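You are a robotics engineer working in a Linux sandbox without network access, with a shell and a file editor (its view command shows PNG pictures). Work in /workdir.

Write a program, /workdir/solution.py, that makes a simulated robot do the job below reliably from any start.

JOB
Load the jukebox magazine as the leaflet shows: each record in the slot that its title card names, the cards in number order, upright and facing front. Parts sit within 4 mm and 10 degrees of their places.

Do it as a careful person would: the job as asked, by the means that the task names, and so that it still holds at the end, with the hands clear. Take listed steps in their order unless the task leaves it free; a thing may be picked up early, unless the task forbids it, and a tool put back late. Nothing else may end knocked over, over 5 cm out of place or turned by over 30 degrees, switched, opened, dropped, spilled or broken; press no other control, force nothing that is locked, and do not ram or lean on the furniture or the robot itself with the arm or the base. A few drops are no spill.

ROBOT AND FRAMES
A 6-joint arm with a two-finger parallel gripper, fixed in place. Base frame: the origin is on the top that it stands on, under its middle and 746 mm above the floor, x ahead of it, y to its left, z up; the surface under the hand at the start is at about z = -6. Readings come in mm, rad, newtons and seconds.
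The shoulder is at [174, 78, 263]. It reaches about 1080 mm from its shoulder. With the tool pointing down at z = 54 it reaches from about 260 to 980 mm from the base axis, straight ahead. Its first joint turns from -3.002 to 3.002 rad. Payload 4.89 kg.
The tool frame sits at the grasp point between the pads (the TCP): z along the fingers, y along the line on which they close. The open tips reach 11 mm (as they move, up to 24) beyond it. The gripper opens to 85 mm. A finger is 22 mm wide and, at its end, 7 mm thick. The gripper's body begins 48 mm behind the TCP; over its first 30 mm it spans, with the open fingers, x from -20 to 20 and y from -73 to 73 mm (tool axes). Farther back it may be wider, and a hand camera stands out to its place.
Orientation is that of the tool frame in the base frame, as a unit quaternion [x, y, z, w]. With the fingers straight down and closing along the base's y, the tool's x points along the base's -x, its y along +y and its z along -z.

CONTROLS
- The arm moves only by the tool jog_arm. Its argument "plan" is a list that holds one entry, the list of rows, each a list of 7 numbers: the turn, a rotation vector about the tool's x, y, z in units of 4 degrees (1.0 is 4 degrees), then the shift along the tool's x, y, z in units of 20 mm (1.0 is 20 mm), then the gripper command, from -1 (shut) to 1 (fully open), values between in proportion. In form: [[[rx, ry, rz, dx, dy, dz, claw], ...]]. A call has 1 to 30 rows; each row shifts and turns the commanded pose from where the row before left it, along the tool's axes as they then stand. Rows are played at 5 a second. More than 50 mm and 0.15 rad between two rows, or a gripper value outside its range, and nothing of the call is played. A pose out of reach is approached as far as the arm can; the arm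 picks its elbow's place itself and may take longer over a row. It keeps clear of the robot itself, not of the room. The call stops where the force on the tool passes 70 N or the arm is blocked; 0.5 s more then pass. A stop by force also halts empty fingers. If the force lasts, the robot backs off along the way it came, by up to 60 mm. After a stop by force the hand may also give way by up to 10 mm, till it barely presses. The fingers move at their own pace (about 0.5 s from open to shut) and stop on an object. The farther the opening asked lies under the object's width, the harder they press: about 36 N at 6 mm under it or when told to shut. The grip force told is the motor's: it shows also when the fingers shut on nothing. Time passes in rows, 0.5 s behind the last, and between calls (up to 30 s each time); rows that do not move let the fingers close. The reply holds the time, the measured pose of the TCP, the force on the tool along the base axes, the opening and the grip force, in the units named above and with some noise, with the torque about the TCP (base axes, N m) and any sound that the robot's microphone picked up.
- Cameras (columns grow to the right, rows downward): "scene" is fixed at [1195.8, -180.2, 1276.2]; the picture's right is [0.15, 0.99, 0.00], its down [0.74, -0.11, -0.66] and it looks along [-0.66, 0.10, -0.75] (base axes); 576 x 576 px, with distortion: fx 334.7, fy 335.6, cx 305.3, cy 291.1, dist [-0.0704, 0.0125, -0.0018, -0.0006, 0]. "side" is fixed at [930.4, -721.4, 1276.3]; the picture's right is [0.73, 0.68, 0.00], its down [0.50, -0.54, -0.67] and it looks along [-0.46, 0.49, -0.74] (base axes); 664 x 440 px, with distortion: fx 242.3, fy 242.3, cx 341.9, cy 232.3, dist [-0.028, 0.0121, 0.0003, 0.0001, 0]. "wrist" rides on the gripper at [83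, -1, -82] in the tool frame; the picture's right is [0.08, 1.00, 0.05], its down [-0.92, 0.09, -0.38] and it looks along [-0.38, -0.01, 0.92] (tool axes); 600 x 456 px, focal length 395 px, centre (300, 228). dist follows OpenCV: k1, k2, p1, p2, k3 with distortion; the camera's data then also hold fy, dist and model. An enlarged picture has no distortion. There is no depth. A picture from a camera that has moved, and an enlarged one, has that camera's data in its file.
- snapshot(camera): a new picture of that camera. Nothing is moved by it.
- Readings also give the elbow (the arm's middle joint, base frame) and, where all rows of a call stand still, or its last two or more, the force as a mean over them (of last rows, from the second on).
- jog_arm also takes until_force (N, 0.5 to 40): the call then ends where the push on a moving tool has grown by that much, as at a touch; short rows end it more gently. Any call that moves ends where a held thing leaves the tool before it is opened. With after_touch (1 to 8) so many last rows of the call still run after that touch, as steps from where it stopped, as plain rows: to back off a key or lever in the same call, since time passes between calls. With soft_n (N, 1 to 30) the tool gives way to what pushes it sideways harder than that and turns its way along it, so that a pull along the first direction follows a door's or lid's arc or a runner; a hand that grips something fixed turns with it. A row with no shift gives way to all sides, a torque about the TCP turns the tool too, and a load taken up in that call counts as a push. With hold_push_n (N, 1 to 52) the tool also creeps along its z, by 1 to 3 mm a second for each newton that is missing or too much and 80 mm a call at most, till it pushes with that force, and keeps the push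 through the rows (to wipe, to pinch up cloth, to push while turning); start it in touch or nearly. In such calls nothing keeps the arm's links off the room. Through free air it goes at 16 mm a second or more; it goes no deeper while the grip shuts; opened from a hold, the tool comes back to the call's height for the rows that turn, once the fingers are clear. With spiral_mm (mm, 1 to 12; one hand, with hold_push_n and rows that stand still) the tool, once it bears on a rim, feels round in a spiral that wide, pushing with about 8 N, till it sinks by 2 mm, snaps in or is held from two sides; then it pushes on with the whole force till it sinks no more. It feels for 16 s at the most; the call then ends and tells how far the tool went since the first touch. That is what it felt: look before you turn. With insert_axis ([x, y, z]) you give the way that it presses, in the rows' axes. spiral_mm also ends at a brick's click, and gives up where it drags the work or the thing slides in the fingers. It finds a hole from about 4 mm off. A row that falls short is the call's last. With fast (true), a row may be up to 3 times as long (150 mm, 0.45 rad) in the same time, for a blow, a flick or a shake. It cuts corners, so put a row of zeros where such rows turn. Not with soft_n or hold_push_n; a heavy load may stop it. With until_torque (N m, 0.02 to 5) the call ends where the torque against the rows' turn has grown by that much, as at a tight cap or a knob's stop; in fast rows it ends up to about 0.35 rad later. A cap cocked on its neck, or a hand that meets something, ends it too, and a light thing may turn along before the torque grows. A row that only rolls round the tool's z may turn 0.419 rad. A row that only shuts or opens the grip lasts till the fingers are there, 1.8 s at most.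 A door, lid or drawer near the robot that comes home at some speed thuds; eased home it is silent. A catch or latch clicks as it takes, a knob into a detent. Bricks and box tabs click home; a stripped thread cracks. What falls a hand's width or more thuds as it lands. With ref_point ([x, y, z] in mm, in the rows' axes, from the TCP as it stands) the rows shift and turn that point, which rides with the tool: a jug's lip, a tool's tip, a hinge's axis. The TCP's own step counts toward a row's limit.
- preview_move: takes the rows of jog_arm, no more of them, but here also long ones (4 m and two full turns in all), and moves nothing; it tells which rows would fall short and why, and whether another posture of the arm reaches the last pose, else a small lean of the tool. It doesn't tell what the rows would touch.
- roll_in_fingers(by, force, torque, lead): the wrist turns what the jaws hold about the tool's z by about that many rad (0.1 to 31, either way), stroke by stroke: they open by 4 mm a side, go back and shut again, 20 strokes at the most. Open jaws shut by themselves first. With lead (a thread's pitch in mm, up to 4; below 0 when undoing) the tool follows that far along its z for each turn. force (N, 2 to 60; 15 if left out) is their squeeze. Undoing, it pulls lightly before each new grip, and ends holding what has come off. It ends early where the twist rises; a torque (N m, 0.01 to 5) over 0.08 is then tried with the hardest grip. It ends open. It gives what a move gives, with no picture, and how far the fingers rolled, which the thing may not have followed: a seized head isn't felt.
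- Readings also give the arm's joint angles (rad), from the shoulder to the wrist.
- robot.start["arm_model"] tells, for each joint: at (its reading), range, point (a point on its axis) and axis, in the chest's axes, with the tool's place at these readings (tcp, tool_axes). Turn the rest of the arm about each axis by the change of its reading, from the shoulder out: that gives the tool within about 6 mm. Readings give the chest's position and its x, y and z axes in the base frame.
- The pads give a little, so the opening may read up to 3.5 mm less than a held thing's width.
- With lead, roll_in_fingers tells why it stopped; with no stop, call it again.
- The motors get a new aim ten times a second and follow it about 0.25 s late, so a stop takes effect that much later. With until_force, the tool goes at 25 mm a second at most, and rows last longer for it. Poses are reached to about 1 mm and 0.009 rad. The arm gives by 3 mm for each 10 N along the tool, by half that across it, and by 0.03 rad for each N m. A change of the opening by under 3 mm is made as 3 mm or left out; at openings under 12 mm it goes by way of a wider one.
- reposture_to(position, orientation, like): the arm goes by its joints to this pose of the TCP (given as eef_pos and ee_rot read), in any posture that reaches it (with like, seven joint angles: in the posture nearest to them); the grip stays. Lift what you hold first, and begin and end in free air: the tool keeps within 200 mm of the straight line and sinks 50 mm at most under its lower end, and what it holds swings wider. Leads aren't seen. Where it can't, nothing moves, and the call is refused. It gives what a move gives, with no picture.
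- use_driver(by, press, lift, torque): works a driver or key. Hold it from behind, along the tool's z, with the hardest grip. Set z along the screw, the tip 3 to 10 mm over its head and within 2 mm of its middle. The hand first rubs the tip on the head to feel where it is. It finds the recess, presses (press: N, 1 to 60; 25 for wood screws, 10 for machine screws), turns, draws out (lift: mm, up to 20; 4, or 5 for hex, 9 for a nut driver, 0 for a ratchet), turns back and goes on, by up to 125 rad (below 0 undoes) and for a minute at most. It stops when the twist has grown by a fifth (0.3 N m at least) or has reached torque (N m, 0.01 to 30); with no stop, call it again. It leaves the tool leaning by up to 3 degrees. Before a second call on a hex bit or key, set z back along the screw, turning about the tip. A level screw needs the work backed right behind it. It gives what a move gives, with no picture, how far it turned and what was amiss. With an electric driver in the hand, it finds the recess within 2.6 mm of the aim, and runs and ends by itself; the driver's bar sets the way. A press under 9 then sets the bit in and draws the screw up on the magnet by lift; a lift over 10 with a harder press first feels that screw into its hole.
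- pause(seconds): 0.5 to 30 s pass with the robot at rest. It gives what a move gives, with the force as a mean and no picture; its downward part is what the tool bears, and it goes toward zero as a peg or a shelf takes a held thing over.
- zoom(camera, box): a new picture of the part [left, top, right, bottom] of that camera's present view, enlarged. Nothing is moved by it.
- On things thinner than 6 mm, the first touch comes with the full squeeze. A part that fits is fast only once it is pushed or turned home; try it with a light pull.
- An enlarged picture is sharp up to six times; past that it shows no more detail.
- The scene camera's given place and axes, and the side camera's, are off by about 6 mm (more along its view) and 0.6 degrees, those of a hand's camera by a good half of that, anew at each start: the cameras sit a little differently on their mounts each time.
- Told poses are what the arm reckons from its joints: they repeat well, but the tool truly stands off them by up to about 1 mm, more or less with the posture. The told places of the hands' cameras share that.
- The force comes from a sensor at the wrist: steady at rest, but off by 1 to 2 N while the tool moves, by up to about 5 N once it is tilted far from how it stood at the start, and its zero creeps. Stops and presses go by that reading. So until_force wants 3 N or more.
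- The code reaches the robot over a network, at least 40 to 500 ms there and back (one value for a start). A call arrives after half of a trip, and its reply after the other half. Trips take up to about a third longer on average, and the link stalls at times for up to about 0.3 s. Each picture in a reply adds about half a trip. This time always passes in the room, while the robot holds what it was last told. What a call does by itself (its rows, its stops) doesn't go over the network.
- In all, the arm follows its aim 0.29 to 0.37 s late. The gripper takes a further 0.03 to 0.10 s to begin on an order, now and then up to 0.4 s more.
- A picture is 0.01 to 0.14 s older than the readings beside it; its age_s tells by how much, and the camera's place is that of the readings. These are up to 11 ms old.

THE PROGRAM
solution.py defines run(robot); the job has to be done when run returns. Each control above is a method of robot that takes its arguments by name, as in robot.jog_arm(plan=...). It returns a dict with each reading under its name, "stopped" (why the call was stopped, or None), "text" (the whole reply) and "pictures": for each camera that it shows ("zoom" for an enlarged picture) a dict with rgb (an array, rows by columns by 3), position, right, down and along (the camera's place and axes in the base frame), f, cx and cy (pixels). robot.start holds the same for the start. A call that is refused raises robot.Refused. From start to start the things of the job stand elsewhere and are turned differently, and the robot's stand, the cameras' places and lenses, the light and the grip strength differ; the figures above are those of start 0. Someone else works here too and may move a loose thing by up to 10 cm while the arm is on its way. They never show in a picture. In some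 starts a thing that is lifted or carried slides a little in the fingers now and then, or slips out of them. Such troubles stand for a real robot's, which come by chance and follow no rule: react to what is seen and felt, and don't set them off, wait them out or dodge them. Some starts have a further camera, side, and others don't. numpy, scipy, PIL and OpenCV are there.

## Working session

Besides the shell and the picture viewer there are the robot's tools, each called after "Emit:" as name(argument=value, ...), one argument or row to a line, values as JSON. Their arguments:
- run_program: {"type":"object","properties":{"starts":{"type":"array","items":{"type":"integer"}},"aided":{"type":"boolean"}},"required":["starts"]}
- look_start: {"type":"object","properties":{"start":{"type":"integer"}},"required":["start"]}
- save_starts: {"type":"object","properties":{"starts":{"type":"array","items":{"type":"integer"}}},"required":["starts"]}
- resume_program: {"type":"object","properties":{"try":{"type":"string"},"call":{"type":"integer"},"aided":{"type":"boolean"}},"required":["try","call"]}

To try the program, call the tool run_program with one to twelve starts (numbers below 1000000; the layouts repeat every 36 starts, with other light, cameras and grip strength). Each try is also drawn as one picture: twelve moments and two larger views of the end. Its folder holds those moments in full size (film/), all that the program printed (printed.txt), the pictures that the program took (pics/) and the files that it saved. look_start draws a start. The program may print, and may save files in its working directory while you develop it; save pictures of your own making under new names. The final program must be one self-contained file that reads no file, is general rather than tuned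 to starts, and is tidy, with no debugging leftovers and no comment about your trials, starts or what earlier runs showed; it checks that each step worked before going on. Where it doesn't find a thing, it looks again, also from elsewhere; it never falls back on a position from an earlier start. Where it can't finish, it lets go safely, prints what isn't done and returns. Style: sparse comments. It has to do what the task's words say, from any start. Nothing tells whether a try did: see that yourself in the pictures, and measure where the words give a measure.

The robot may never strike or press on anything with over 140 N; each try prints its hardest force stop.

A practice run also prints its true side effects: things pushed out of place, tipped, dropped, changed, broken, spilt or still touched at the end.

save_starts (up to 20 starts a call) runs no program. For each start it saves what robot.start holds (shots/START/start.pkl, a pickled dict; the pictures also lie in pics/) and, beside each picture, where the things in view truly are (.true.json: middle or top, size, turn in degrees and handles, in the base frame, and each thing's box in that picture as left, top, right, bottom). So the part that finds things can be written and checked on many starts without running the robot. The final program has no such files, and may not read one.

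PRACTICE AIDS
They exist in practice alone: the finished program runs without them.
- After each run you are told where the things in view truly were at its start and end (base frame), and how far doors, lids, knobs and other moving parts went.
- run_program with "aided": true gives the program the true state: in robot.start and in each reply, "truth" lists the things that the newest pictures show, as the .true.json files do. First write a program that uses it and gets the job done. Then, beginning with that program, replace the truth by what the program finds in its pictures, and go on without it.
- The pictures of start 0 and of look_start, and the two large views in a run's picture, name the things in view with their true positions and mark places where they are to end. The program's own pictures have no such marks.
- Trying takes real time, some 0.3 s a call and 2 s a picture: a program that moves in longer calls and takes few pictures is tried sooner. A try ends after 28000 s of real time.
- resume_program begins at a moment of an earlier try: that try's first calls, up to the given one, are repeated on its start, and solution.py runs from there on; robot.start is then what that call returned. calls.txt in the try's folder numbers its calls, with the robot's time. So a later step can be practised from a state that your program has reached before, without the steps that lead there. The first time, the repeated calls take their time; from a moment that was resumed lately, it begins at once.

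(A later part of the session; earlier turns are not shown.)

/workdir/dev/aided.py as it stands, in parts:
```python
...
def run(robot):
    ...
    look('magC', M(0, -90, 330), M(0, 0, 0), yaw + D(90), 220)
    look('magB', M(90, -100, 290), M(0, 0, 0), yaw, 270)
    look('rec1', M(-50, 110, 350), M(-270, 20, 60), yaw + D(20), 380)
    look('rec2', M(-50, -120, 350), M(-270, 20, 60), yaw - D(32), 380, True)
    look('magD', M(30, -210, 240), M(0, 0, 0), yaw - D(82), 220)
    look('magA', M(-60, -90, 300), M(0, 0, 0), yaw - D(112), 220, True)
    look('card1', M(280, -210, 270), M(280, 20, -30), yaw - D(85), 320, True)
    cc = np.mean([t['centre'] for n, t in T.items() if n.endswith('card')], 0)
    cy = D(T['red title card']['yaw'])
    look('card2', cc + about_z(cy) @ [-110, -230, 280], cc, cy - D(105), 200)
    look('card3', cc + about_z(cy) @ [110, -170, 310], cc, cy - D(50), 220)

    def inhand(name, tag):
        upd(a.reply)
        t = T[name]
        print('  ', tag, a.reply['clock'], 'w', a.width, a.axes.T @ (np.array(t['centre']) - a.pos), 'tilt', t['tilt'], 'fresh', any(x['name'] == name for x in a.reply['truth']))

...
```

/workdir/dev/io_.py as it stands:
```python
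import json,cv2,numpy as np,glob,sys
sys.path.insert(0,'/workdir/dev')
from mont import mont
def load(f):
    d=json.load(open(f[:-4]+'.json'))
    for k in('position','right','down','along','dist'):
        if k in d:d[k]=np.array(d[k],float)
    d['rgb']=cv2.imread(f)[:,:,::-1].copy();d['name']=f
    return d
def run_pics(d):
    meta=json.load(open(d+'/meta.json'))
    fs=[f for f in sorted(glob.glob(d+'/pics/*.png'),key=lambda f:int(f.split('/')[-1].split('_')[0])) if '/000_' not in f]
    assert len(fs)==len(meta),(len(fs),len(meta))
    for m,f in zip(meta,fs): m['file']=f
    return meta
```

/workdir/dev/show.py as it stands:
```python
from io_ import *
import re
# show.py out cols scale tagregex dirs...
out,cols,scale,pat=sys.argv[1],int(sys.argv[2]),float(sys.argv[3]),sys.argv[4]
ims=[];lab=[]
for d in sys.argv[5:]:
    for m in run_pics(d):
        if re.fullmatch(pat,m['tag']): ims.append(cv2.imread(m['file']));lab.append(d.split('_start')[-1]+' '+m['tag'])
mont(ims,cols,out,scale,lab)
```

```bash
cd /workdir; for f in runs/010_*/log.txt; do echo $f; grep -v "NOTE\|SHORT" $f | sed 's/title card//; s/-0,/0,/g'; done
```

```text
runs/010_start18/log.txt
red  22 23.6 66.7 0,20,0 0,20,0 0,21,0 0,20,0 0,21,0 0,20,0 0,21,0 0,20,0 0,20,0 0,20,0 0,21,0 0,20,0
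yellow  22 40.0 57.2 0,20,0 0,20,0 0,20,0 -1,20,0 0,20,0 0,72,99
green  22 59.7 57.5 0,20,0 0,20,0 0,21,0 0,21,0 0,20,0 -1,21,0 0,21,0 0,21,0 0,20,0 0,20,0 -3,60,129
blue  22 81.0 66.8 0,20,0 0,20,0 0,20,0 0,20,0 0,20,0 0,20,0 -1,20,0 0,20,0 0,20,0 0,20,0 -1,20,0 0,20,0
orange  22 106.2 67.3 0,21,0 0,20,0 0,20,0 0,21,0 0,21,1 1,21,0 1,20,0 0,21,0 0,21,0 1,21,0 1,20,0 1,21,0
purple  22 131.4 66.5 0,21,0 0,21,0 0,29,0 0,30,0 0,29,0 0,29,0 0,30,0 0,29,0 0,29,0 0,29,0 0,30,0 0,29,0
red  16 156.1 67.2 -1,26,0 0,26,0 0,26,0 0,26,0 0,26,0 -1,26,0 0,27,0 0,26,0 0,26,0 0,26,0 0,26,0 0,26,0
blue  16 181.0 66.4 0,27,0 0,27,0 0,27,0 -1,27,0 -1,26,0 0,26,0 -1,27,0 -1,26,0 0,26,0 -1,26,0 -1,26,0 0,27,0
orange  16 205.5 67.1 0,26,0 0,26,0 0,27,0 0,26,0 0,26,0 1,26,0 0,26,0 0,27,0 0,26,0 0,26,0 0,27,0 1,26,0
purple  16 230.1 67.7 0,27,0 0,26,0 0,27,0 0,27,0 0,26,0 1,26,0 0,27,0 0,27,0 0,27,0 0,26,0 0,27,0 0,26,0
red  22 254.9 66.6 -1,21,0 -1,21,0 0,21,0 0,21,0 -1,21,0 -1,21,0 0,20,0 0,21,0 0,21,0 -1,21,0 -1,21,0 -1,21,0
blue  22 279.8 67.1 -1,20,0 0,21,0 -1,20,0 -1,20,0 0,21,0 0,20,0 0,21,0 0,20,0 0,20,0 -1,20,0 -1,21,0 0,21,0
orange  22 304.2 67.5 -1,21,0 -1,21,0 -1,21,0 -1,20,0 -1,21,0 0,21,0 -1,21,0 -1,21,0 -1,21,0 -1,21,0 -1,21,0 -1,21,0
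purple  22 328.8 67.3 0,21,0 0,20,0 0,21,0 0,20,0 0,21,0 -1,20,0 1,21,0 0,20,0 0,21,0 0,20,0 0,20,0 0,21,0
runs/010_start2/log.txt
red  22 23.2 41.0 0,22,0 -1,22,0 0,21,0 0,22,0 0,21,0 0,22,0 -1,22,0 0,22,0 0,22,0 -1,21,0 -1,21,0 0,22,0
yellow  22 47.0 40.7 0,22,0 0,23,0 0,22,0 0,22,0 0,22,0 0,22,0 0,22,0 0,23,0 0,22,0 0,23,0 0,22,0 1,22,0
green  22 69.4 35.8 0,22,0 0,22,0 0,23,0 0,23,0 1,22,0 1,22,0 0,42,10 0,42,10 0,42,10 0,42,10 -11,79,46
blue  22 89.4 40.9 0,23,0 0,23,0 0,23,0 0,23,0 0,22,0 0,23,0 0,22,0 0,23,0 0,22,0 1,22,0 0,22,0 0,23,0
orange  22 112.3 40.6 0,22,0 0,22,0 -1,22,0 -1,22,0 -1,22,0 -1,23,0 0,22,0 0,22,0 -1,23,0 -1,22,0 0,22,0 -1,22,0
purple  22 134.9 40.5 0,23,1 -1,22,0 -1,22,0 0,22,0 0,22,0 -1,22,0 0,22,0 0,22,0 -1,22,0 0,22,0 0,23,0 0,22,0
red  16 157.5 40.6 0,29,1 0,29,0 0,29,0 0,28,0 0,28,0 0,29,0 0,28,0 0,29,0 0,29,0 0,29,0 1,28,0 0,28,0
yellow  16 180.0 40.4 1,29,0 0,28,0 0,28,0 0,28,0 1,28,0 0,28,0 1,28,0 1,28,0 1,28,0 0,29,0 0,28,0 0,28,0
blue  16 203.6 41.2 0,29,1 0,29,0 0,28,0 -1,28,0 0,28,0 0,28,0 -1,28,0 0,28,0 -1,28,0 0,28,0 0,28,0 0,29,0
orange  16 227.0 40.8 0,28,1 0,28,0 0,28,0 0,28,0 0,28,0 0,27,0 0,28,0 0,28,0 0,28,0 0,28,0 0,28,0 0,28,0
red  22 250.4 40.7 0,23,0 0,23,0 0,23,0 0,23,0 -1,23,0 0,23,0 0,23,0 0,23,0 0,23,0 0,23,0 -1,23,0 0,23,0
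yellow  22 273.5 40.7 0,22,0 1,22,0 0,22,0 0,22,0 0,22,0 0,22,0 0,22,0 0,22,0 0,22,0 0,23,0 0,23,0 0,22,0
blue  22 296.7 40.8 1,23,0 1,23,0 1,22,0 1,23,1 1,22,0 1,22,0 1,22,0 2,23,0 1,23,0 2,23,0 1,22,0 2,23,0
orange  22 319.7 40.4 0,22,0 0,22,0 0,22,0 0,22,0 0,21,0 0,21,0 0,22,0 0,22,0 0,22,0 -1,22,0 0,22,0 -1,22,0
runs/010_start54/log.txt
red  22 24.8 39.3 0,21,0 0,21,0 0,21,0 0,21,0 0,21,0 0,20,0 0,20,0 0,21,0 0,20,0 0,21,0 0,21,0 0,21,0
yellow  22 51.1 39.3 0,21,0 0,20,0 0,21,0 0,21,0 -1,21,0 -1,20,0 -1,21,0 -1,20,0 -1,20,0 -1,20,0 0,21,0 -1,20,0
green  22 76.3 39.5 0,21,0 -1,21,0 -1,21,0 0,22,0 -1,21,1 0,21,0 -1,20,0 -1,21,0 -1,21,0 -1,21,0 -1,21,0 0,21,0
blue  22 102.0 39.4 0,21,0 0,20,0 0,21,0 0,20,0 0,20,0 -1,21,0 -1,20,0 0,21,0 0,20,0 0,21,0 0,21,0 0,21,0
orange  22 128.0 39.2 0,21,0 0,20,0 0,20,0 0,21,0 0,21,0 0,20,0 0,21,0 0,20,0 0,20,0 0,21,0 0,20,0 0,20,0
purple  22 153.8 39.6 0,20,0 0,21,0 0,20,0 1,21,0 0,20,0 0,20,0 0,20,0 0,21,0 0,20,0 0,20,0 0,21,0 0,20,0
red  16 179.0 39.8 -1,27,1 0,26,0 -1,26,0 -1,26,0 0,26,0 -1,26,0 -1,26,0 0,26,0 -1,27,0 -1,26,0 -1,26,0 0,27,0
yellow  16 204.7 39.2 0,26,0 0,27,0 0,27,0 0,27,0 0,27,0 0,27,0 0,26,0 0,26,0 1,26,0 0,26,0 0,27,0 1,26,0
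green  16 230.5 39.4 -1,27,0 0,26,0 -1,27,0 -1,27,0 -1,27,0 -1,27,0 0,27,0 0,27,0 -1,26,0 -1,27,0 -1,27,0 -1,27,0
blue  16 256.6 38.8 0,25,0 0,26,0 0,26,0 0,26,0 0,26,0 0,26,0 0,25,0 0,26,0 0,25,0 0,25,0 0,25,0 0,26,0
orange  16 281.5 39.3 0,26,1 0,26,0 0,26,0 0,26,0 -1,26,0 0,25,0 0,25,0 0,26,0 0,26,0 -1,26,0 0,26,0 0,25,0
purple  16 306.4 39.0 0,27,0 0,27,0 0,27,0 -1,27,0 -1,26,0 0,26,0 0,27,0 0,26,0 -1,27,0 0,26,0 0,27,0 -1,27,0
red  22 331.3 39.5 0,21,0 0,21,0 0,21,0 0,21,0 0,21,0 0,21,0 0,21,0 0,21,0 0,21,0 -1,21,0 0,21,0 0,21,0
yellow  22 356.9 39.8 1,20,0 0,20,0 0,20,0 0,20,0 0,19,0 1,20,0 0,20,0 1,19,0 1,19,0 0,20,0 0,20,0 0,20,0
green  22 382.3 39.8 0,21,0 0,20,0 0,20,0 0,21,0 0,21,0 0,21,0 0,21,0 0,20,0 0,20,0 0,21,0 -1,21,0 0,21,0
blue  22 407.7 39.4 0,20,1 0,20,0 0,20,0 0,20,0 0,21,0 0,20,0 0,20,0 -1,20,0 0,20,0 1,21,0 -1,20,0 0,20,0
orange  22 433.7 39.5 0,21,0 0,21,0 0,21,0 0,20,0 -1,21,0 0,21,0 0,20,0 0,21,0 0,20,0 0,20,0 0,20,0 0,21,0
purple  22 458.6 39.7 0,20,0 1,20,0 1,21,0 0,21,0 0,20,0 1,20,0 0,20,0 1,20,0 0,20,0 0,20,0 0,21,0 1,20,0
```

```bash
cd /workdir && grep -B1 -A2 "NOTE" runs/010_start54/log.txt | cut -c1-260; for s in 34 13; do echo == $s; tail -n +2 runs/009_start$s/log.txt | grep "touch\|END\|^[a-z]* [rt]" | sed 's/touch True//; s/  */ /g' | cut -c1-40 | awk '/^[a-z]/{printf "\n"} {printf "%s|",$0}' | sed -n '2,3p;8,13p' | cut -c1-220; echo; done; python3 dev/show.py dev/m1.png 6 0.5 'scan' runs/009_start{2,8,18,34}
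```

```text
blue title card 16 256.6 38.8 0,25,0 -0,26,0 -0,26,0 0,26,0 -0,26,0 0,26,0 0,25,0 -0,26,0 -0,25,0 -0,25,0 -0,25,0 -0,26,0
   NOTE 259.0 ['stops so far: 1, the hardest at 81 N', 'stopped in row 7: the force on the tool passed its limit at 81 N (the readings are from after the stop); the commanded pose is now the measured one']
   NOTE 260.4 ['stops so far: 1, the hardest at 81 N']
   NOTE 261.4 ['stops so far: 1, the hardest at 81 N']
   NOTE 262.9 ['stops so far: 1, the hardest at 81 N']
   NOTE 264.4 ['stops so far: 1, the hardest at 81 N']
   NOTE 265.7 ['stops so far: 1, the hardest at 81 N']
   NOTE 266.8 ['stops so far: 1, the hardest at 81 N']
   NOTE 267.9 ['stops so far: 1, the hardest at 81 N']
   NOTE 269.0 ['stops so far: 1, the hardest at 81 N']
   NOTE 270.4 ['stops so far: 1, the hardest at 81 N']
   NOTE 271.6 ['stops so far: 1, the hardest at 81 N']
   NOTE 272.9 ['stops so far: 1, the hardest at 81 N']
   NOTE 274.2 ['stops so far: 1, the hardest at 81 N']
   NOTE 275.7 ['stops so far: 1, the hardest at 81 N']
   NOTE 277.2 ['stops so far: 1, the hardest at 81 N']
   NOTE 278.7 ['stops so far: 1, the hardest at 81 N']
   NOTE 280.2 ['stops so far: 1, the hardest at 81 N']
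   NOTE 281.5 ['stops so far: 1, the hardest at 81 N']
orange title card 16 281.5 39.3 -0,26,1 0,26,0 -0,26,0 -0,26,0 -1,26,0 -0,25,0 -0,25,0 -0,26,0 0,26,0 -1,26,0 -0,26,0 -0,25,0
   NOTE 283.8 ['stops so far: 1, the hardest at 81 N']
   NOTE 285.1 ['stops so far: 1, the hardest at 81 N']
   NOTE 286.2 ['stops so far: 1, the hardest at 81 N']
   NOTE 287.9 ['stops so far: 1, the hardest at 81 N']
   NOTE 289.6 ['stops so far: 1, the hardest at 81 N']
   NOTE 290.8 ['stops so far: 1, the hardest at 81 N']
   NOTE 291.9 ['stops so far: 1, the hardest at 81 N']
   NOTE 293.0 ['stops so far: 1, the hardest at 81 N']
   NOTE 294.2 ['stops so far: 1, the hardest at 81 N']
   NOTE 295.2 ['stops so far: 1, the hardest at 81 N']
   NOTE 296.5 ['stops so far: 1, the hardest at 81 N']
   NOTE 297.9 ['stops so far: 1, the hardest at 81 N']
   NOTE 299.3 ['stops so far: 1, the hardest at 81 N']
   NOTE 300.9 ['stops so far: 1, the hardest at 81 N']
   NOTE 302.1 ['stops so far: 1, the hardest at 81 N']
   NOTE 303.6 ['stops so far: 1, the hardest at 81 N']
   NOTE 305.1 ['stops so far: 1, the hardest at 81 N']
   NOTE 306.4 ['stops so far: 1, the hardest at 81 N']
purple title card 16 306.4 39.0 -0,27,0 -0,27,0 -0,27,0 -1,27,0 -1,26,0 0,26,0 -0,27,0 -0,26,0 -1,27,0 -0,26,0 -0,27,0 -1,27,0
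   NOTE 308.4 ['stops so far: 1, the hardest at 81 N']
   NOTE 309.7 ['stops so far: 1, the hardest at 81 N']
   NOTE 310.8 ['stops so far: 1, the hardest at 81 N']
   NOTE 312.5 ['stops so far: 1, the hardest at 81 N']
   NOTE 314.2 ['stops so far: 1, the hardest at 81 N']
   NOTE 315.5 ['stops so far: 1, the hardest at 81 N']
   NOTE 316.6 ['stops so far: 1, the hardest at 81 N']
   NOTE 317.7 ['stops so far: 1, the hardest at 81 N']
   NOTE 318.7 ['stops so far: 1, the hardest at 81 N']
   NOTE 319.8 ['stops so far: 1, the hardest at 81 N']
   NOTE 321.3 ['stops so far: 1, the hardest at 81 N']
   NOTE 322.6 ['stops so far: 1, the hardest at 81 N']
   NOTE 324.1 ['stops so far: 1, the hardest at 81 N']
   NOTE 325.6 ['stops so far: 1, the hardest at 81 N']
   NOTE 326.9 ['stops so far: 1, the hardest at 81 N']
   NOTE 328.6 ['stops so far: 1, the hardest at 81 N']
   NOTE 330.0 ['stops so far: 1, the hardest at 81 N']
   NOTE 331.3 ['stops so far: 1, the hardest at 81 N']
red title card 22 331.3 39.5 -0,21,0 -0,21,0 -0,21,0 -0,21,0 -0,21,0 0,21,0 0,21,0 0,21,0 0,21,0 -1,21,0 0,21,0 0,21,0
   NOTE 333.2 ['stops so far: 1, the hardest at 81 N']
   NOTE 334.9 ['stops so far: 1, the hardest at 81 N']
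   NOTE 336.0 ['stops so far: 1, the hardest at 81 N']
   NOTE 337.9 ['stops so far: 1, the hardest at 81 N']
   NOTE 339.4 ['stops so far: 1, the hardest at 81 N']
   NOTE 340.6 ['stops so far: 1, the hardest at 81 N']
   NOTE 341.8 ['stops so far: 1, the hardest at 81 N']
   NOTE 342.9 ['stops so far: 1, the hardest at 81 N']
   NOTE 344.0 ['stops so far: 1, the hardest at 81 N']
   NOTE 345.3 ['stops so far: 1, the hardest at 81 N']
   NOTE 346.6 ['stops so far: 1, the hardest at 81 N']
   NOTE 347.9 ['stops so far: 1, the hardest at 81 N']
   NOTE 349.4 ['stops so far: 1, the hardest at 81 N']
   NOTE 351.0 ['stops so far: 1, the hardest at 81 N']
   NOTE 352.4 ['stops so far: 1, the hardest at 81 N']
   NOTE 354.1 ['stops so far: 1, the hardest at 81 N']
   NOTE 355.6 ['stops so far: 1, the hardest at 81 N']
   NOTE 356.9 ['stops so far: 1, the hardest at 81 N']
yellow title card 22 356.9 39.8 1,20,0 0,20,0 -0,20,0 -0,20,0 0,19,0 1,20,0 0,20,0 1,19,0 1,19,0 0,20,0 0,20,0 0,20,0
   NOTE 359.2 ['stops so far: 1, the hardest at 81 N']
   NOTE 360.5 ['stops so far: 1, the hardest at 81 N']
   NOTE 361.8 ['stops so far: 1, the hardest at 81 N']
   NOTE 363.5 ['stops so far: 1, the hardest at 81 N']
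   NOTE 365.2 ['stops so far: 1, the hardest at 81 N']
   NOTE 366.5 ['stops so far: 1, the hardest at 81 N']
   NOTE 367.6 ['stops so far: 1, the hardest at 81 N']
   NOTE 368.6 ['stops so far: 1, the hardest at 81 N']
   NOTE 369.7 ['stops so far: 1, the hardest at 81 N']
   NOTE 371.1 ['stops so far: 1, the hardest at 81 N']
   NOTE 372.4 ['stops so far: 1, the hardest at 81 N']
   NOTE 373.7 ['stops so far: 1, the hardest at 81 N']
   NOTE 375.0 ['stops so far: 1, the hardest at 81 N']
   NOTE 376.5 ['stops so far: 1, the hardest at 81 N']
   NOTE 378.0 ['stops so far: 1, the hardest at 81 N']
   NOTE 379.5 ['stops so far: 1, the hardest at 81 N']
   NOTE 381.0 ['stops so far: 1, the hardest at 81 N']
   NOTE 382.3 ['stops so far: 1, the hardest at 81 N']
green title card 22 382.3 39.8 0,21,0 0,20,0 0,20,0 0,21,0 0,21,0 0,21,0 -0,21,0 0,20,0 0,20,0 -0,21,0 -1,21,0 0,21,0
   NOTE 384.6 ['stops so far: 1, the hardest at 81 N']
   NOTE 385.9 ['stops so far: 1, the hardest at 81 N']
   NOTE 387.1 ['stops so far: 1, the hardest at 81 N']
   NOTE 388.9 ['stops so far: 1, the hardest at 81 N']
   NOTE 390.6 ['stops so far: 1, the hardest at 81 N']
   NOTE 391.9 ['stops so far: 1, the hardest at 81 N']
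   NOTE 393.0 ['stops so far: 1, the hardest at 81 N']
   NOTE 394.1 ['stops so far: 1, the hardest at 81 N']
   NOTE 395.2 ['stops so far: 1, the hardest at 81 N']
   NOTE 396.3 ['stops so far: 1, the hardest at 81 N']
   NOTE 397.6 ['stops so far: 1, the hardest at 81 N']
   NOTE 399.0 ['stops so far: 1, the hardest at 81 N']
   NOTE 400.3 ['stops so far: 1, the hardest at 81 N']
   NOTE 401.8 ['stops so far: 1, the hardest at 81 N']
   NOTE 403.3 ['stops so far: 1, the hardest at 81 N']
   NOTE 404.9 ['stops so far: 1, the hardest at 81 N']
   NOTE 406.4 ['stops so far: 1, the hardest at 81 N']
   NOTE 407.7 ['stops so far: 1, the hardest at 81 N']
blue title card 22 407.7 39.4 0,20,1 0,20,0 0,20,0 0,20,0 -0,21,0 0,20,0 -0,20,0 -1,20,0 0,20,0 1,21,0 -1,20,0 -0,20,0
   NOTE 410.4 ['stops so far: 1, the hardest at 81 N']
   NOTE 411.8 ['stops so far: 1, the hardest at 81 N']
   NOTE 413.1 ['stops so far: 1, the hardest at 81 N']
   NOTE 414.6 ['stops so far: 1, the hardest at 81 N']
   NOTE 416.3 ['stops so far: 1, the hardest at 81 N']
   NOTE 417.6 ['stops so far: 1, the hardest at 81 N']
   NOTE 418.8 ['stops so far: 1, the hardest at 81 N']
   NOTE 419.9 ['stops so far: 1, the hardest at 81 N']
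   NOTE 421.0 ['stops so far: 1, the hardest at 81 N']
   NOTE 422.0 ['stops so far: 1, the hardest at 81 N']
   NOTE 423.3 ['stops so far: 1, the hardest at 81 N']
   NOTE 424.8 ['stops so far: 1, the hardest at 81 N']
   NOTE 426.1 ['stops so far: 1, the hardest at 81 N']
   NOTE 427.5 ['stops so far: 1, the hardest at 81 N']
   NOTE 429.0 ['stops so far: 1, the hardest at 81 N']
   NOTE 430.8 ['stops so far: 1, the hardest at 81 N']
   NOTE 432.5 ['stops so far: 1, the hardest at 81 N']
   NOTE 433.7 ['stops so far: 1, the hardest at 81 N']
orange title card 22 433.7 39.5 -0,21,0 -0,21,0 -0,21,0 -0,20,0 -1,21,0 -0,21,0 -0,20,0 -0,21,0 -0,20,0 -0,20,0 -0,20,0 -0,21,0
   NOTE 436.0 ['stops so far: 1, the hardest at 81 N']
   NOTE 437.3 ['stops so far: 1, the hardest at 81 N']
   NOTE 438.6 ['stops so far: 1, the hardest at 81 N']
   NOTE 440.3 ['stops so far: 1, the hardest at 81 N']
   NOTE 441.9 ['stops so far: 1, the hardest at 81 N']
   NOTE 443.2 ['stops so far: 1, the hardest at 81 N']
   NOTE 444.2 ['stops so far: 1, the hardest at 81 N']
   NOTE 445.3 ['stops so far: 1, the hardest at 81 N']
   NOTE 446.4 ['stops so far: 1, the hardest at 81 N']
   NOTE 447.5 ['stops so far: 1, the hardest at 81 N']
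   NOTE 449.0 ['stops so far: 1, the hardest at 81 N']
   NOTE 450.3 ['stops so far: 1, the hardest at 81 N']
   NOTE 451.6 ['stops so far: 1, the hardest at 81 N']
   NOTE 453.1 ['stops so far: 1, the hardest at 81 N']
   NOTE 454.4 ['stops so far: 1, the hardest at 81 N']
   NOTE 455.9 ['stops so far: 1, the hardest at 81 N']
   NOTE 457.3 ['stops so far: 1, the hardest at 81 N']
   NOTE 458.6 ['stops so far: 1, the hardest at 81 N']
purple title card 22 458.6 39.7 0,20,0 1,20,0 1,21,0 0,21,0 -0,20,0 1,20,0 0,20,0 1,20,0 0,20,0 0,20,0 0,21,0 1,20,0
   NOTE 460.9 ['stops so far: 1, the hardest at 81 N']
   NOTE 462.3 ['stops so far: 1, the hardest at 81 N']
   NOTE 463.6 ['stops so far: 1, the hardest at 81 N']
== 34
red record| [ 0.1 -0.1 0.8] [0. 1.9 0.4]| END [ 1.5 86. 41.1] 89 -90.000000000000|
yellow record| [-0.2 0. 0.6] [-0.6 0.9 0.9]| END [ 1.1 86.4 41.1] 89 -90.00000000000|
red title card| [-0.3 0.3 4.2] [ 0.1 0. -0.1]| [-0.4 -0.1 5.1] [-0.3 -0.2 -0.3]| [-0.1 -0.9 6.3] [-0.4 0.1 0.1]| [ 0.6 0.7 -0.3] [-0.2 -0.1 0.1]| END [-0.8 2.2 0.2] 5 -1.421085471520200|
yellow title card| [-0.1 -0.3 0.1] [-0.1 0.5 0.5]| END [-0.4 0.6 0.2] 3 -1.421085471520200|
green title card| [-0.6 -0.7 -0.1] [-0.2 0.4 0.6]| END [-0.9 0.1 0.2] 2 -1.421085471520200|
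blue title card| [0.3 0.3 4.1] [-1. 1.6 -1.4]| [0.4 0.1 4.5] [-0.1 0.5 -0.5]| [-0.5 -0.9 5. ] [-0.9 1.7 -0.4]| [ 0.3 -0.7 4.6] [-0.3 -0.1 -1. ]| END [ 0.1 -0. -0. ] 1 -1.42108547152020|
orange title card| [-0.9 0.5 0.9] [0.1 0.1 0. ]| END [-0.4 -0.5 -0. ] 3 -1.4210854715202|
purple title card| [-0.3 -0.8 9.6] [-0.8 0.4 0.1]| [ 0.2 -0.1 10.1] [-0.9 0.4 -0.3]| [ 0.2 0.7 10.2] [-0.9 -0.6 -0.2]| [ 0. 0.5 10.1] [-0.7 -0.7 0.4]| END [-1.7 1.1 -0. ] 5 -1.42108547152020|

== 13
red record| [-0.2 -0.2 -0.8] [-0.4 1.3 1.6]| END [-0.9 86.2 40.2] 91 -90.0|
yellow record| [ 0.4 -0.4 -0.5] [-0.7 0.8 0.9]| END [ 1.9 86.1 40.2] 89 -90.0|
red title card| [0.2 0.3 5.5] [0.3 0.6 0.1]| [0.8 0.1 5.2] [-0.3 1. -0.1]| [ 0. -0.5 5.6] [-0.1 0.6 -0. ]| [ 0.9 -0.1 4.9] [0.1 1.1 0.2]| END [ 0.7 1.2 -0.1] 2 0.0|
yellow title card| [ 0.1 -0.6 5.7] [0.2 0.1 0. ]| [-0.3 -0.1 5.5] [ 0. 0.2 -0. ]| [0.1 0. 4.9] [-0.2 0.3 -0. ]| [ 0.2 -0.4 5.3] [-0.4 1.5 0.6]| END [-1.4 -2.3 -1.1] 11 0.0|
green title card| [-0.8 0.2 3.7] [ 0. -0. -0.1]| [-0.1 -0.2 4.6] [-1.3 1.1 -0.4]| [ 0. -0.4 4. ] [ 0.4 0.3 -0.1]| [-0.2 -0.3 4.2] [-0.4 0.5 -0.2]| END [-1.4 -0.1 -1.1] 0 0.0|
blue title card| [ 0.2 -0.4 7.9] [-0.7 -0.3 0.9]| [ 0.5 -0.4 8. ] [-0.3 0.2 0.6]| [-0.6 0.3 6.6] [-0.3 0.6 0.2]| [0.2 0.1 7.2] [-0.6 0. -0.1]| END [-0.5 1.3 0. ] 2 0.0|
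orange title card| [ 0.2 -0.2 5.9] [-0. 0.5 0.5]| [ 0.1 -0.3 5.8] [-0. 1.7 0.3]| [ 0.5 -0.8 6.2] [-0. 0.9 0.2]| [0.6 0. 5.2] [ 0.4 0.1 -0.3]| END [-0.8 1.6 0. ] 2 0.0|
purple title card| [-0.9 0.2 5.2] [-0.1 0.2 -0.1]| [-0.3 -0.4 5.6] [-1.8 1. -0.3]| [ 0. -0.2 5.2] [-2.5 1.7 -0.4]| [ 0.6 -0.2 4.9] [-1.9 1.1 -0.4]| END [-1.6 -0.1 0. ] 1 1.0|
```

View /workdir/dev/m1.png

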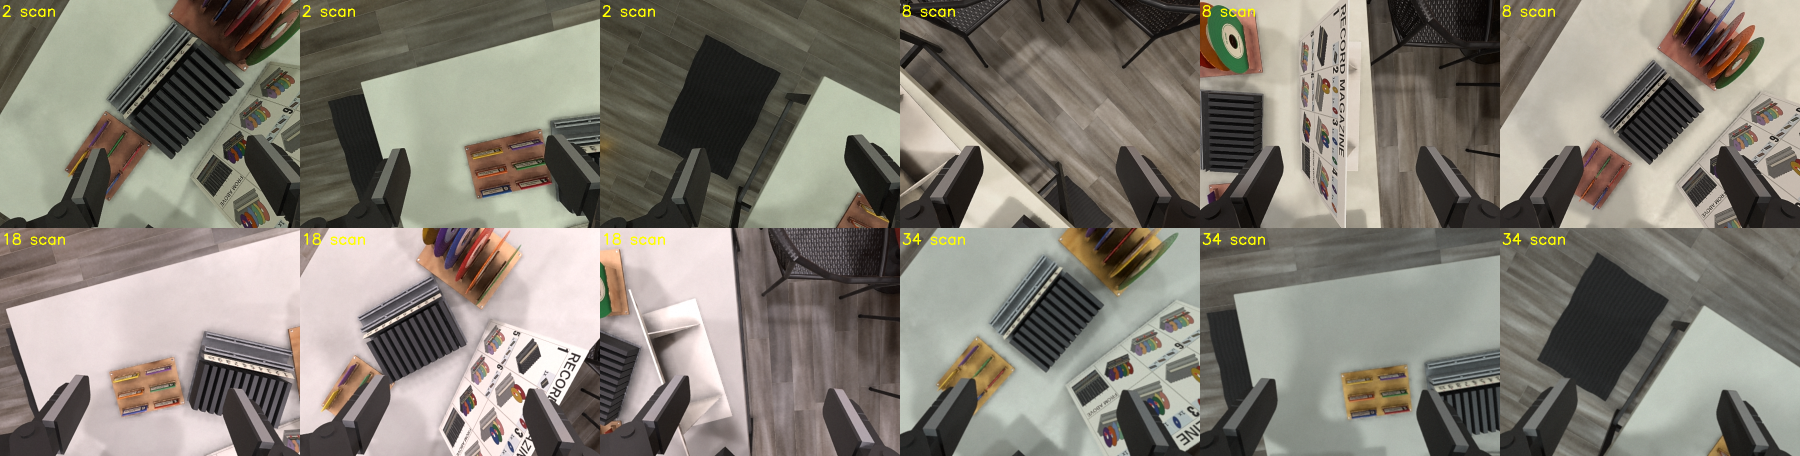

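```bash
cd /workdir && ls && ls dev runs && cat dev/aided.py && nproc && free -g
```

```text
dev
pics
runs
shots
solution.py
start0
dev:
aided.py
base.py
geo1.py
geo2.py
io_.py
lib.py
m1.png
m2.png
mont.py
show.py
t.py
tab.py
x0.npy

runs:
002_start1
004_start0
005_start0
006_start1010
006_start3
006_start8
007_start0
008_start0
009_start13
009_start18
009_start2
009_start3
009_start34
009_start8
010_start18
010_start2
010_start54
import json
import numpy as np
import cv2
from scipy.spatial.transform import Rotation as Rot

import builtins
def print(*a, **k):
    with open('log.txt', 'a') as f: builtins.print(*a, **k, file=f)
FULL = True
UP = np.array([0.0, 0.0, 1.0])
TIP = 24.0


class Trouble(Exception):
    pass


def unit(v):
    return np.asarray(v, float) / np.linalg.norm(v)


def wrap(a):
    return (a + np.pi) % (2 * np.pi) - np.pi


def about_z(a):
    c, s = np.cos(a), np.sin(a)
    return np.array([[c, -s, 0], [s, c, 0], [0, 0, 1.0]])


def tool_axes(head, pitch):
    c, s = np.cos(pitch), np.sin(pitch)
    return about_z(head) @ np.array([[c, 0, -s], [0, -1, 0], [-s, 0, -c]])


class Arm:
    def __init__(self, robot):
        self.robot = robot
        self.read(robot.start)
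        self.aim, self.aim_axes = self.pos.copy(), self.axes.copy()
        self.head = np.pi + wrap(np.arctan2(self.axes[1, 0], self.axes[0, 0]) - np.pi)
        self.pitch = -np.arcsin(self.axes[2, 0])
        self.claw = 1.0
        self.pivot = np.array(robot.start['arm_model']['point'][0], float)

    def read(self, reply):
        self.reply = reply
        self.pos = np.array(reply['eef_pos'], float)
        self.axes = Rot.from_quat(reply['ee_rot']).as_matrix()
        self.force = np.array(reply.get('mean force', reply['contact_force']), float)
        self.width = reply['grip_width']
        ex = [l for l in reply['text'].split('\n') if not l.startswith(('clock', 'eef', 'ee_', 'contact_force:', 'ft_', 'grip_', 'joint', 'elbow', 'chest', 'mean f')) and 'as much as was asked' not in l]
        if ex:
            print('   NOTE', reply['clock'], ex)

    def unwound(self, pos, head):
        d = pos - self.pivot
        middle = np.pi + np.arctan2(d[1], d[0]) - np.arcsin(min(1, 135 / np.hypot(d[0], d[1])))
        return middle + wrap(head - middle)

    def move(self, *stops, step=45.0, **options):
        poses = []
        pos, head, pitch = self.aim, self.head, self.pitch
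        for stop in stops:
            to, to_head, to_pitch = stop if isinstance(stop, tuple) else (stop, head, pitch)
            if to_head != head:
                to_head = self.unwound(to, to_head)
            turn = np.hypot(to_head - head, to_pitch - pitch)
            n = int(np.ceil(max(np.linalg.norm(to - pos) / step, turn / 0.13, 1)))
            poses += [(pos + (to - pos) * t, head + (to_head - head) * t, pitch + (to_pitch - pitch) * t) for t in np.arange(1, n + 1) / n]
            pos, head, pitch = to, to_head, to_pitch
        for first in range(0, len(poses), 30):
            rows, part = [], poses[first:first + 30]
            for pos, self.head, self.pitch in part:
                axes = tool_axes(self.head, self.pitch)
                turn = Rot.from_matrix(self.aim_axes.T @ axes).as_rotvec(degrees=True)
                rows.append(np.r_[turn / 4, self.aim_axes.T @ (pos - self.aim) / 20, self.claw].tolist())
                self.aim, self.aim_axes = pos, axes
            self.read(self.robot.jog_arm(plan=[rows], **options))
            miss = self.pos - self.aim
            twist = Rot.from_matrix(self.aim_axes.T @ self.axes).as_rotvec()
            if self.reply['stopped'] or np.linalg.norm(miss) > 4 or np.linalg.norm(twist) > 0.03:
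                self.aim, self.aim_axes = self.pos.copy(), self.axes.copy()
                self.head = self.unwound(self.pos, np.arctan2(self.axes[1, 0], self.axes[0, 0]))
                self.pitch = -np.arcsin(self.axes[2, 0])
                if 'until_force' not in options:
                    print('   SHORT', miss, twist)
                return False
            self.aim = self.aim + 0.3 * miss
            self.aim_axes = self.aim_axes @ Rot.from_rotvec(0.3 * twist).as_matrix()
        return True

    def grip(self, opening):
        self.claw = opening / 42.5 - 1
        self.read(self.robot.jog_arm(plan=[[[0] * 6 + [self.claw]]]))

    def rest(self):
        self.read(self.robot.pause(seconds=0.5))
        return self.force


def run(robot):
    np.set_printoptions(suppress=True, precision=1, linewidth=200)
    T = {t['name']: t for t in robot.start['truth']}
    a = Arm(robot)
    w = robot.start['pictures']['wrist']
    cam_t = a.axes.T @ (w['position'] - a.pos)
    sight = a.axes.T @ (w['along'] - 0.12 * w['down'])
    meta = []

    def upd(r):
        for t in r['truth']:
            o = T.get(t['name'])
            if o and 'magazine' in t['name'] and (np.linalg.norm(np.subtract(o['centre'], t['centre'])) > 1.1 or o['yaw'] != t['yaw']):
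                print('   MOVED', a.reply['clock'], t['name'], o['centre'], o['yaw'], t['centre'], t['yaw'])
            T[t['name']] = t

    def snap(tag, box=None, camera='wrist'):
        r = robot.zoom(camera=camera, box=box) if box else robot.snapshot(camera=camera)
        upd(r)
        meta.append(dict(tag=tag, pos=a.pos.tolist(), axes=a.axes.tolist(), truth=dict(T), seen=[t['name'] for t in r['truth']]))
        json.dump(meta, open('meta.json', 'w'))

    def look(tag, eye, target, head, span=None, both=False):
        d = (target - eye) @ about_z(head)
        pitch = np.arctan2(-d[0], -d[2]) - np.arctan2(-sight[0], sight[2])
        a.move((eye - tool_axes(head, pitch) @ cam_t, head, pitch))
        a.rest()
        box = [0, 0, 600, 456]
        if span:
            Rc = a.axes @ Rot.from_quat(robot.start['ee_rot']).as_matrix().T @ np.column_stack([w['right'], w['down'], w['along']])
            d = (target - eye) @ Rc
            u, v = d[:2] / d[2] * w['f'] + [300, 228]
            h = min(228, span / 2 / d[2] * w['f'])
            wd = h * 600 / 456
            u, v = np.clip(u, wd, 600 - wd), np.clip(v, h, 456 - h)
            box = [u - wd, v - h, u + wd, v + h]
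        snap(tag, box)
        if both:
            snap(tag + '_plain')

    def frame():
        m = T['record magazine']
        s = (m['size'][0] + m['size'][1]) / (271 + 234.2)
        yaw = np.radians(m['yaw'])
        o = np.array(m['centre']) + about_z(yaw) @ [0, -40.2 * s, 28.8 * s]
        return (lambda x, y, z, k=1: o + about_z(yaw) @ [x * k, y * k, z * k]), yaw, s

    a.move(np.r_[a.pos[:2], 420])
    az0 = np.arctan2(a.pos[1], a.pos[0])
    for az in sorted((-1.0, -0.3, 0.4), reverse=bool(az0 > -0.3)):
        look('scan', about_z(az) @ [640, 0, 570], about_z(az) @ [640, 0, 0], az + 0.15)
    M, yaw, s = frame()
    D = np.radians
    print(robot.preview_move(plan=[[[0, 0, 0, 30, 0, 0, 1]]]), robot.preview_move(plan=[[[0, 0, 0, 1, 0, 0, 1]]])['text'])
    look('magC', M(0, -90, 330), M(0, 0, 0), yaw + D(90), 220)
    look('magB', M(90, -100, 290), M(0, 0, 0), yaw, 270)
    look('rec1', M(-50, 110, 350), M(-270, 20, 60), yaw + D(20), 380)
    look('rec2', M(-50, -120, 350), M(-270, 20, 60), yaw - D(32), 380, True)
    look('magD', M(30, -210, 240), M(0, 0, 0), yaw - D(82), 220)
    look('magA', M(-60, -90, 300), M(0, 0, 0), yaw - D(112), 220, True)
    look('card1', M(280, -210, 270), M(280, 20, -30), yaw - D(85), 320, True)
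    cc = np.mean([t['centre'] for n, t in T.items() if n.endswith('card')], 0)
    cy = D(T['red title card']['yaw'])
    look('card2', cc + about_z(cy) @ [-110, -230, 280], cc, cy - D(105), 200)
    look('card3', cc + about_z(cy) @ [110, -170, 310], cc, cy - D(50), 220)

    def inhand(name, tag):
        upd(a.reply)
        t = T[name]
        print('  ', tag, a.reply['clock'], 'w', a.width, a.axes.T @ (np.array(t['centre']) - a.pos), 'tilt', t['tilt'], 'fresh', any(x['name'] == name for x in a.reply['truth']))

    def lower(seat, guard):
        free = a.rest()
        for i in range(4):
            touched = not a.move(seat - 8 * UP, step=2.0, until_force=guard)
            f = a.rest() - free
            print('   touch', touched, (a.pos - seat) @ about_z(yaw), f @ about_z(yaw))
            if a.pos[2] - seat[2] < 2.5:
                break
            seat = seat + np.r_[f[:2], 0] * 0.25
            a.move(np.r_[seat[:2], a.pos[2] + 2])

    order = dict(red=1, yellow=3, green=4, blue=6, orange=8, purple=10)
    for col, n in order.items():
        name = col + ' record'
        t = T[name]
        c, r = np.array(t['centre']), t['size'][0] / 2
        h = yaw + wrap(2 * (D(t['yaw']) - yaw)) / 2
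        out = -tool_axes(h, 0.35)[:, 2]
        g = c + out * (r + TIP - 28)
        a.claw = 24 / 42.5 - 1
        a.move((g + out * 90, h, 0.35))
        snap('pre ' + name)
        a.move(g, step=15)
        a.grip(0)
        print(name)
        inhand(name, 'shut')
        high = g + about_z(h) @ [35, 0, 2 * r + 15]
        a.move(g + 75 * UP, step=15)
        inhand(name, 'lift')
        snap('held ' + name)
        M, yaw, s = frame()
        out = -tool_axes(yaw - np.pi / 2, 0.35)[:, 2]
        seat = M((n - 5.5) * 24, 85.6, 40.7, s) + out * (r + TIP - 28)
        a.move(high, (np.r_[M((n - 5.5) * 12, -30, 0)[:2], high[2]], yaw - np.pi / 2, 0.05), step=40)
        snap('over ' + name, [0, 0, 600, 456])
        inhand(name, 'over')
        if a.width < 1:
            print('   LOST', T[name]); snap('lost', camera='scene'); print(T[name]); continue
        M, yaw, s = frame()
        seat = M((n - 5.5) * 24, 85.6, 40.7, s) + out * (r + TIP - 28)
        a.move((np.r_[seat[:2], high[2]], yaw - np.pi / 2, 0.35), seat + 65 * UP, step=30)
        inhand(name, 'hover')
        a.move(seat + 12 * UP, step=5, until_force=5)
        lower(seat, 4)
        inhand(name, 'down')
        a.grip(9)
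        a.move(a.aim + out * 45, a.aim + out * 45 + 50 * UP, step=20)
        snap('placed ' + name)
        print('   END', (np.array(T[name]['centre']) - M(0, 0, 0)) @ about_z(yaw) / s - [(n - 5.5) * 24, 0, 0], T[name]['tilt'], T[name]['yaw'] - np.degrees(yaw))
    for k, col in enumerate(order):
        name = col + ' title card'
        t = T[name]
        c, h, top = np.array(t['centre']), D(t['yaw']), t['size'][2] / 2
        off = np.array([(4, -12, -4)[k % 3] * s, 0, top + TIP - 16])
        g = c + about_z(h) @ off
        a.claw = 20 / 42.5 - 1
        a.move((np.r_[g[:2], a.aim[2]], h, 0), g + 45 * UP)
        snap('pre ' + name)
        a.move(g, step=10)
        a.grip(0)
        print(name)
        inhand(name, 'shut')
        snap('shut ' + name, [150, 110, 450, 380])
        a.move(g + 30 * UP, step=8)
        inhand(name, 'lift')
        M, yaw, s = frame()
        place = ((k % 3 - 1) * 88, (-26.3, -66.2)[k // 3], (-26.5, -51)[k // 3] + 19)
        seat = M(*place, s) + about_z(yaw) @ off
        front = seat + about_z(yaw) @ [0, -110 - place[1], 0]
        z = M(0, 0, 70)[2]
        a.move(np.r_[g[:2], z], (M(200, -110, 130), yaw, 0), M(40, -90, 190), step=40)
        snap('front ' + name, [0, 0, 600, 456])
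        inhand(name, 'front')
        if a.width < 1:
            print('   LOST', T[name]); snap('lost', camera='scene'); print(T[name]); continue
        M, yaw, s = frame()
        seat = M(*place, s) + about_z(yaw) @ off
        a.move((np.r_[seat[:2], z + 100], yaw, 0), seat + 20 * UP, step=25)
        snap('hover ' + name, [30, 0, 530, 380])
        inhand(name, 'hover')
        lower(seat, 3)
        inhand(name, 'down')
        a.grip(10)
        a.move(a.aim + 20 * UP, step=10); a.move(np.r_[a.aim[:2], z + 100], step=30)
        snap('placed ' + name)
        print('   END', (np.array(T[name]['centre']) - M(*place, s)) @ about_z(yaw), T[name]['tilt'], T[name]['yaw'] - np.degrees(yaw))
    a.move(M(220, -150, 220))
    look('end1', M(130, -220, 290), M(0, -20, 0), yaw - D(55), 260)
    look('end2', M(0, -220, 290), M(0, 0, 10), yaw - D(90), 320)
    M, yaw, s = frame()
    for n, t in T.items():
        print(n, (np.array(t['centre']) - M(0, 0, 0)) @ about_z(yaw) / s, t['tilt'], end='; ')
2
               total        used        free      shared  buff/cache   available
Mem:               3           0           3           0           0           3
Swap:              0           0           0
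```

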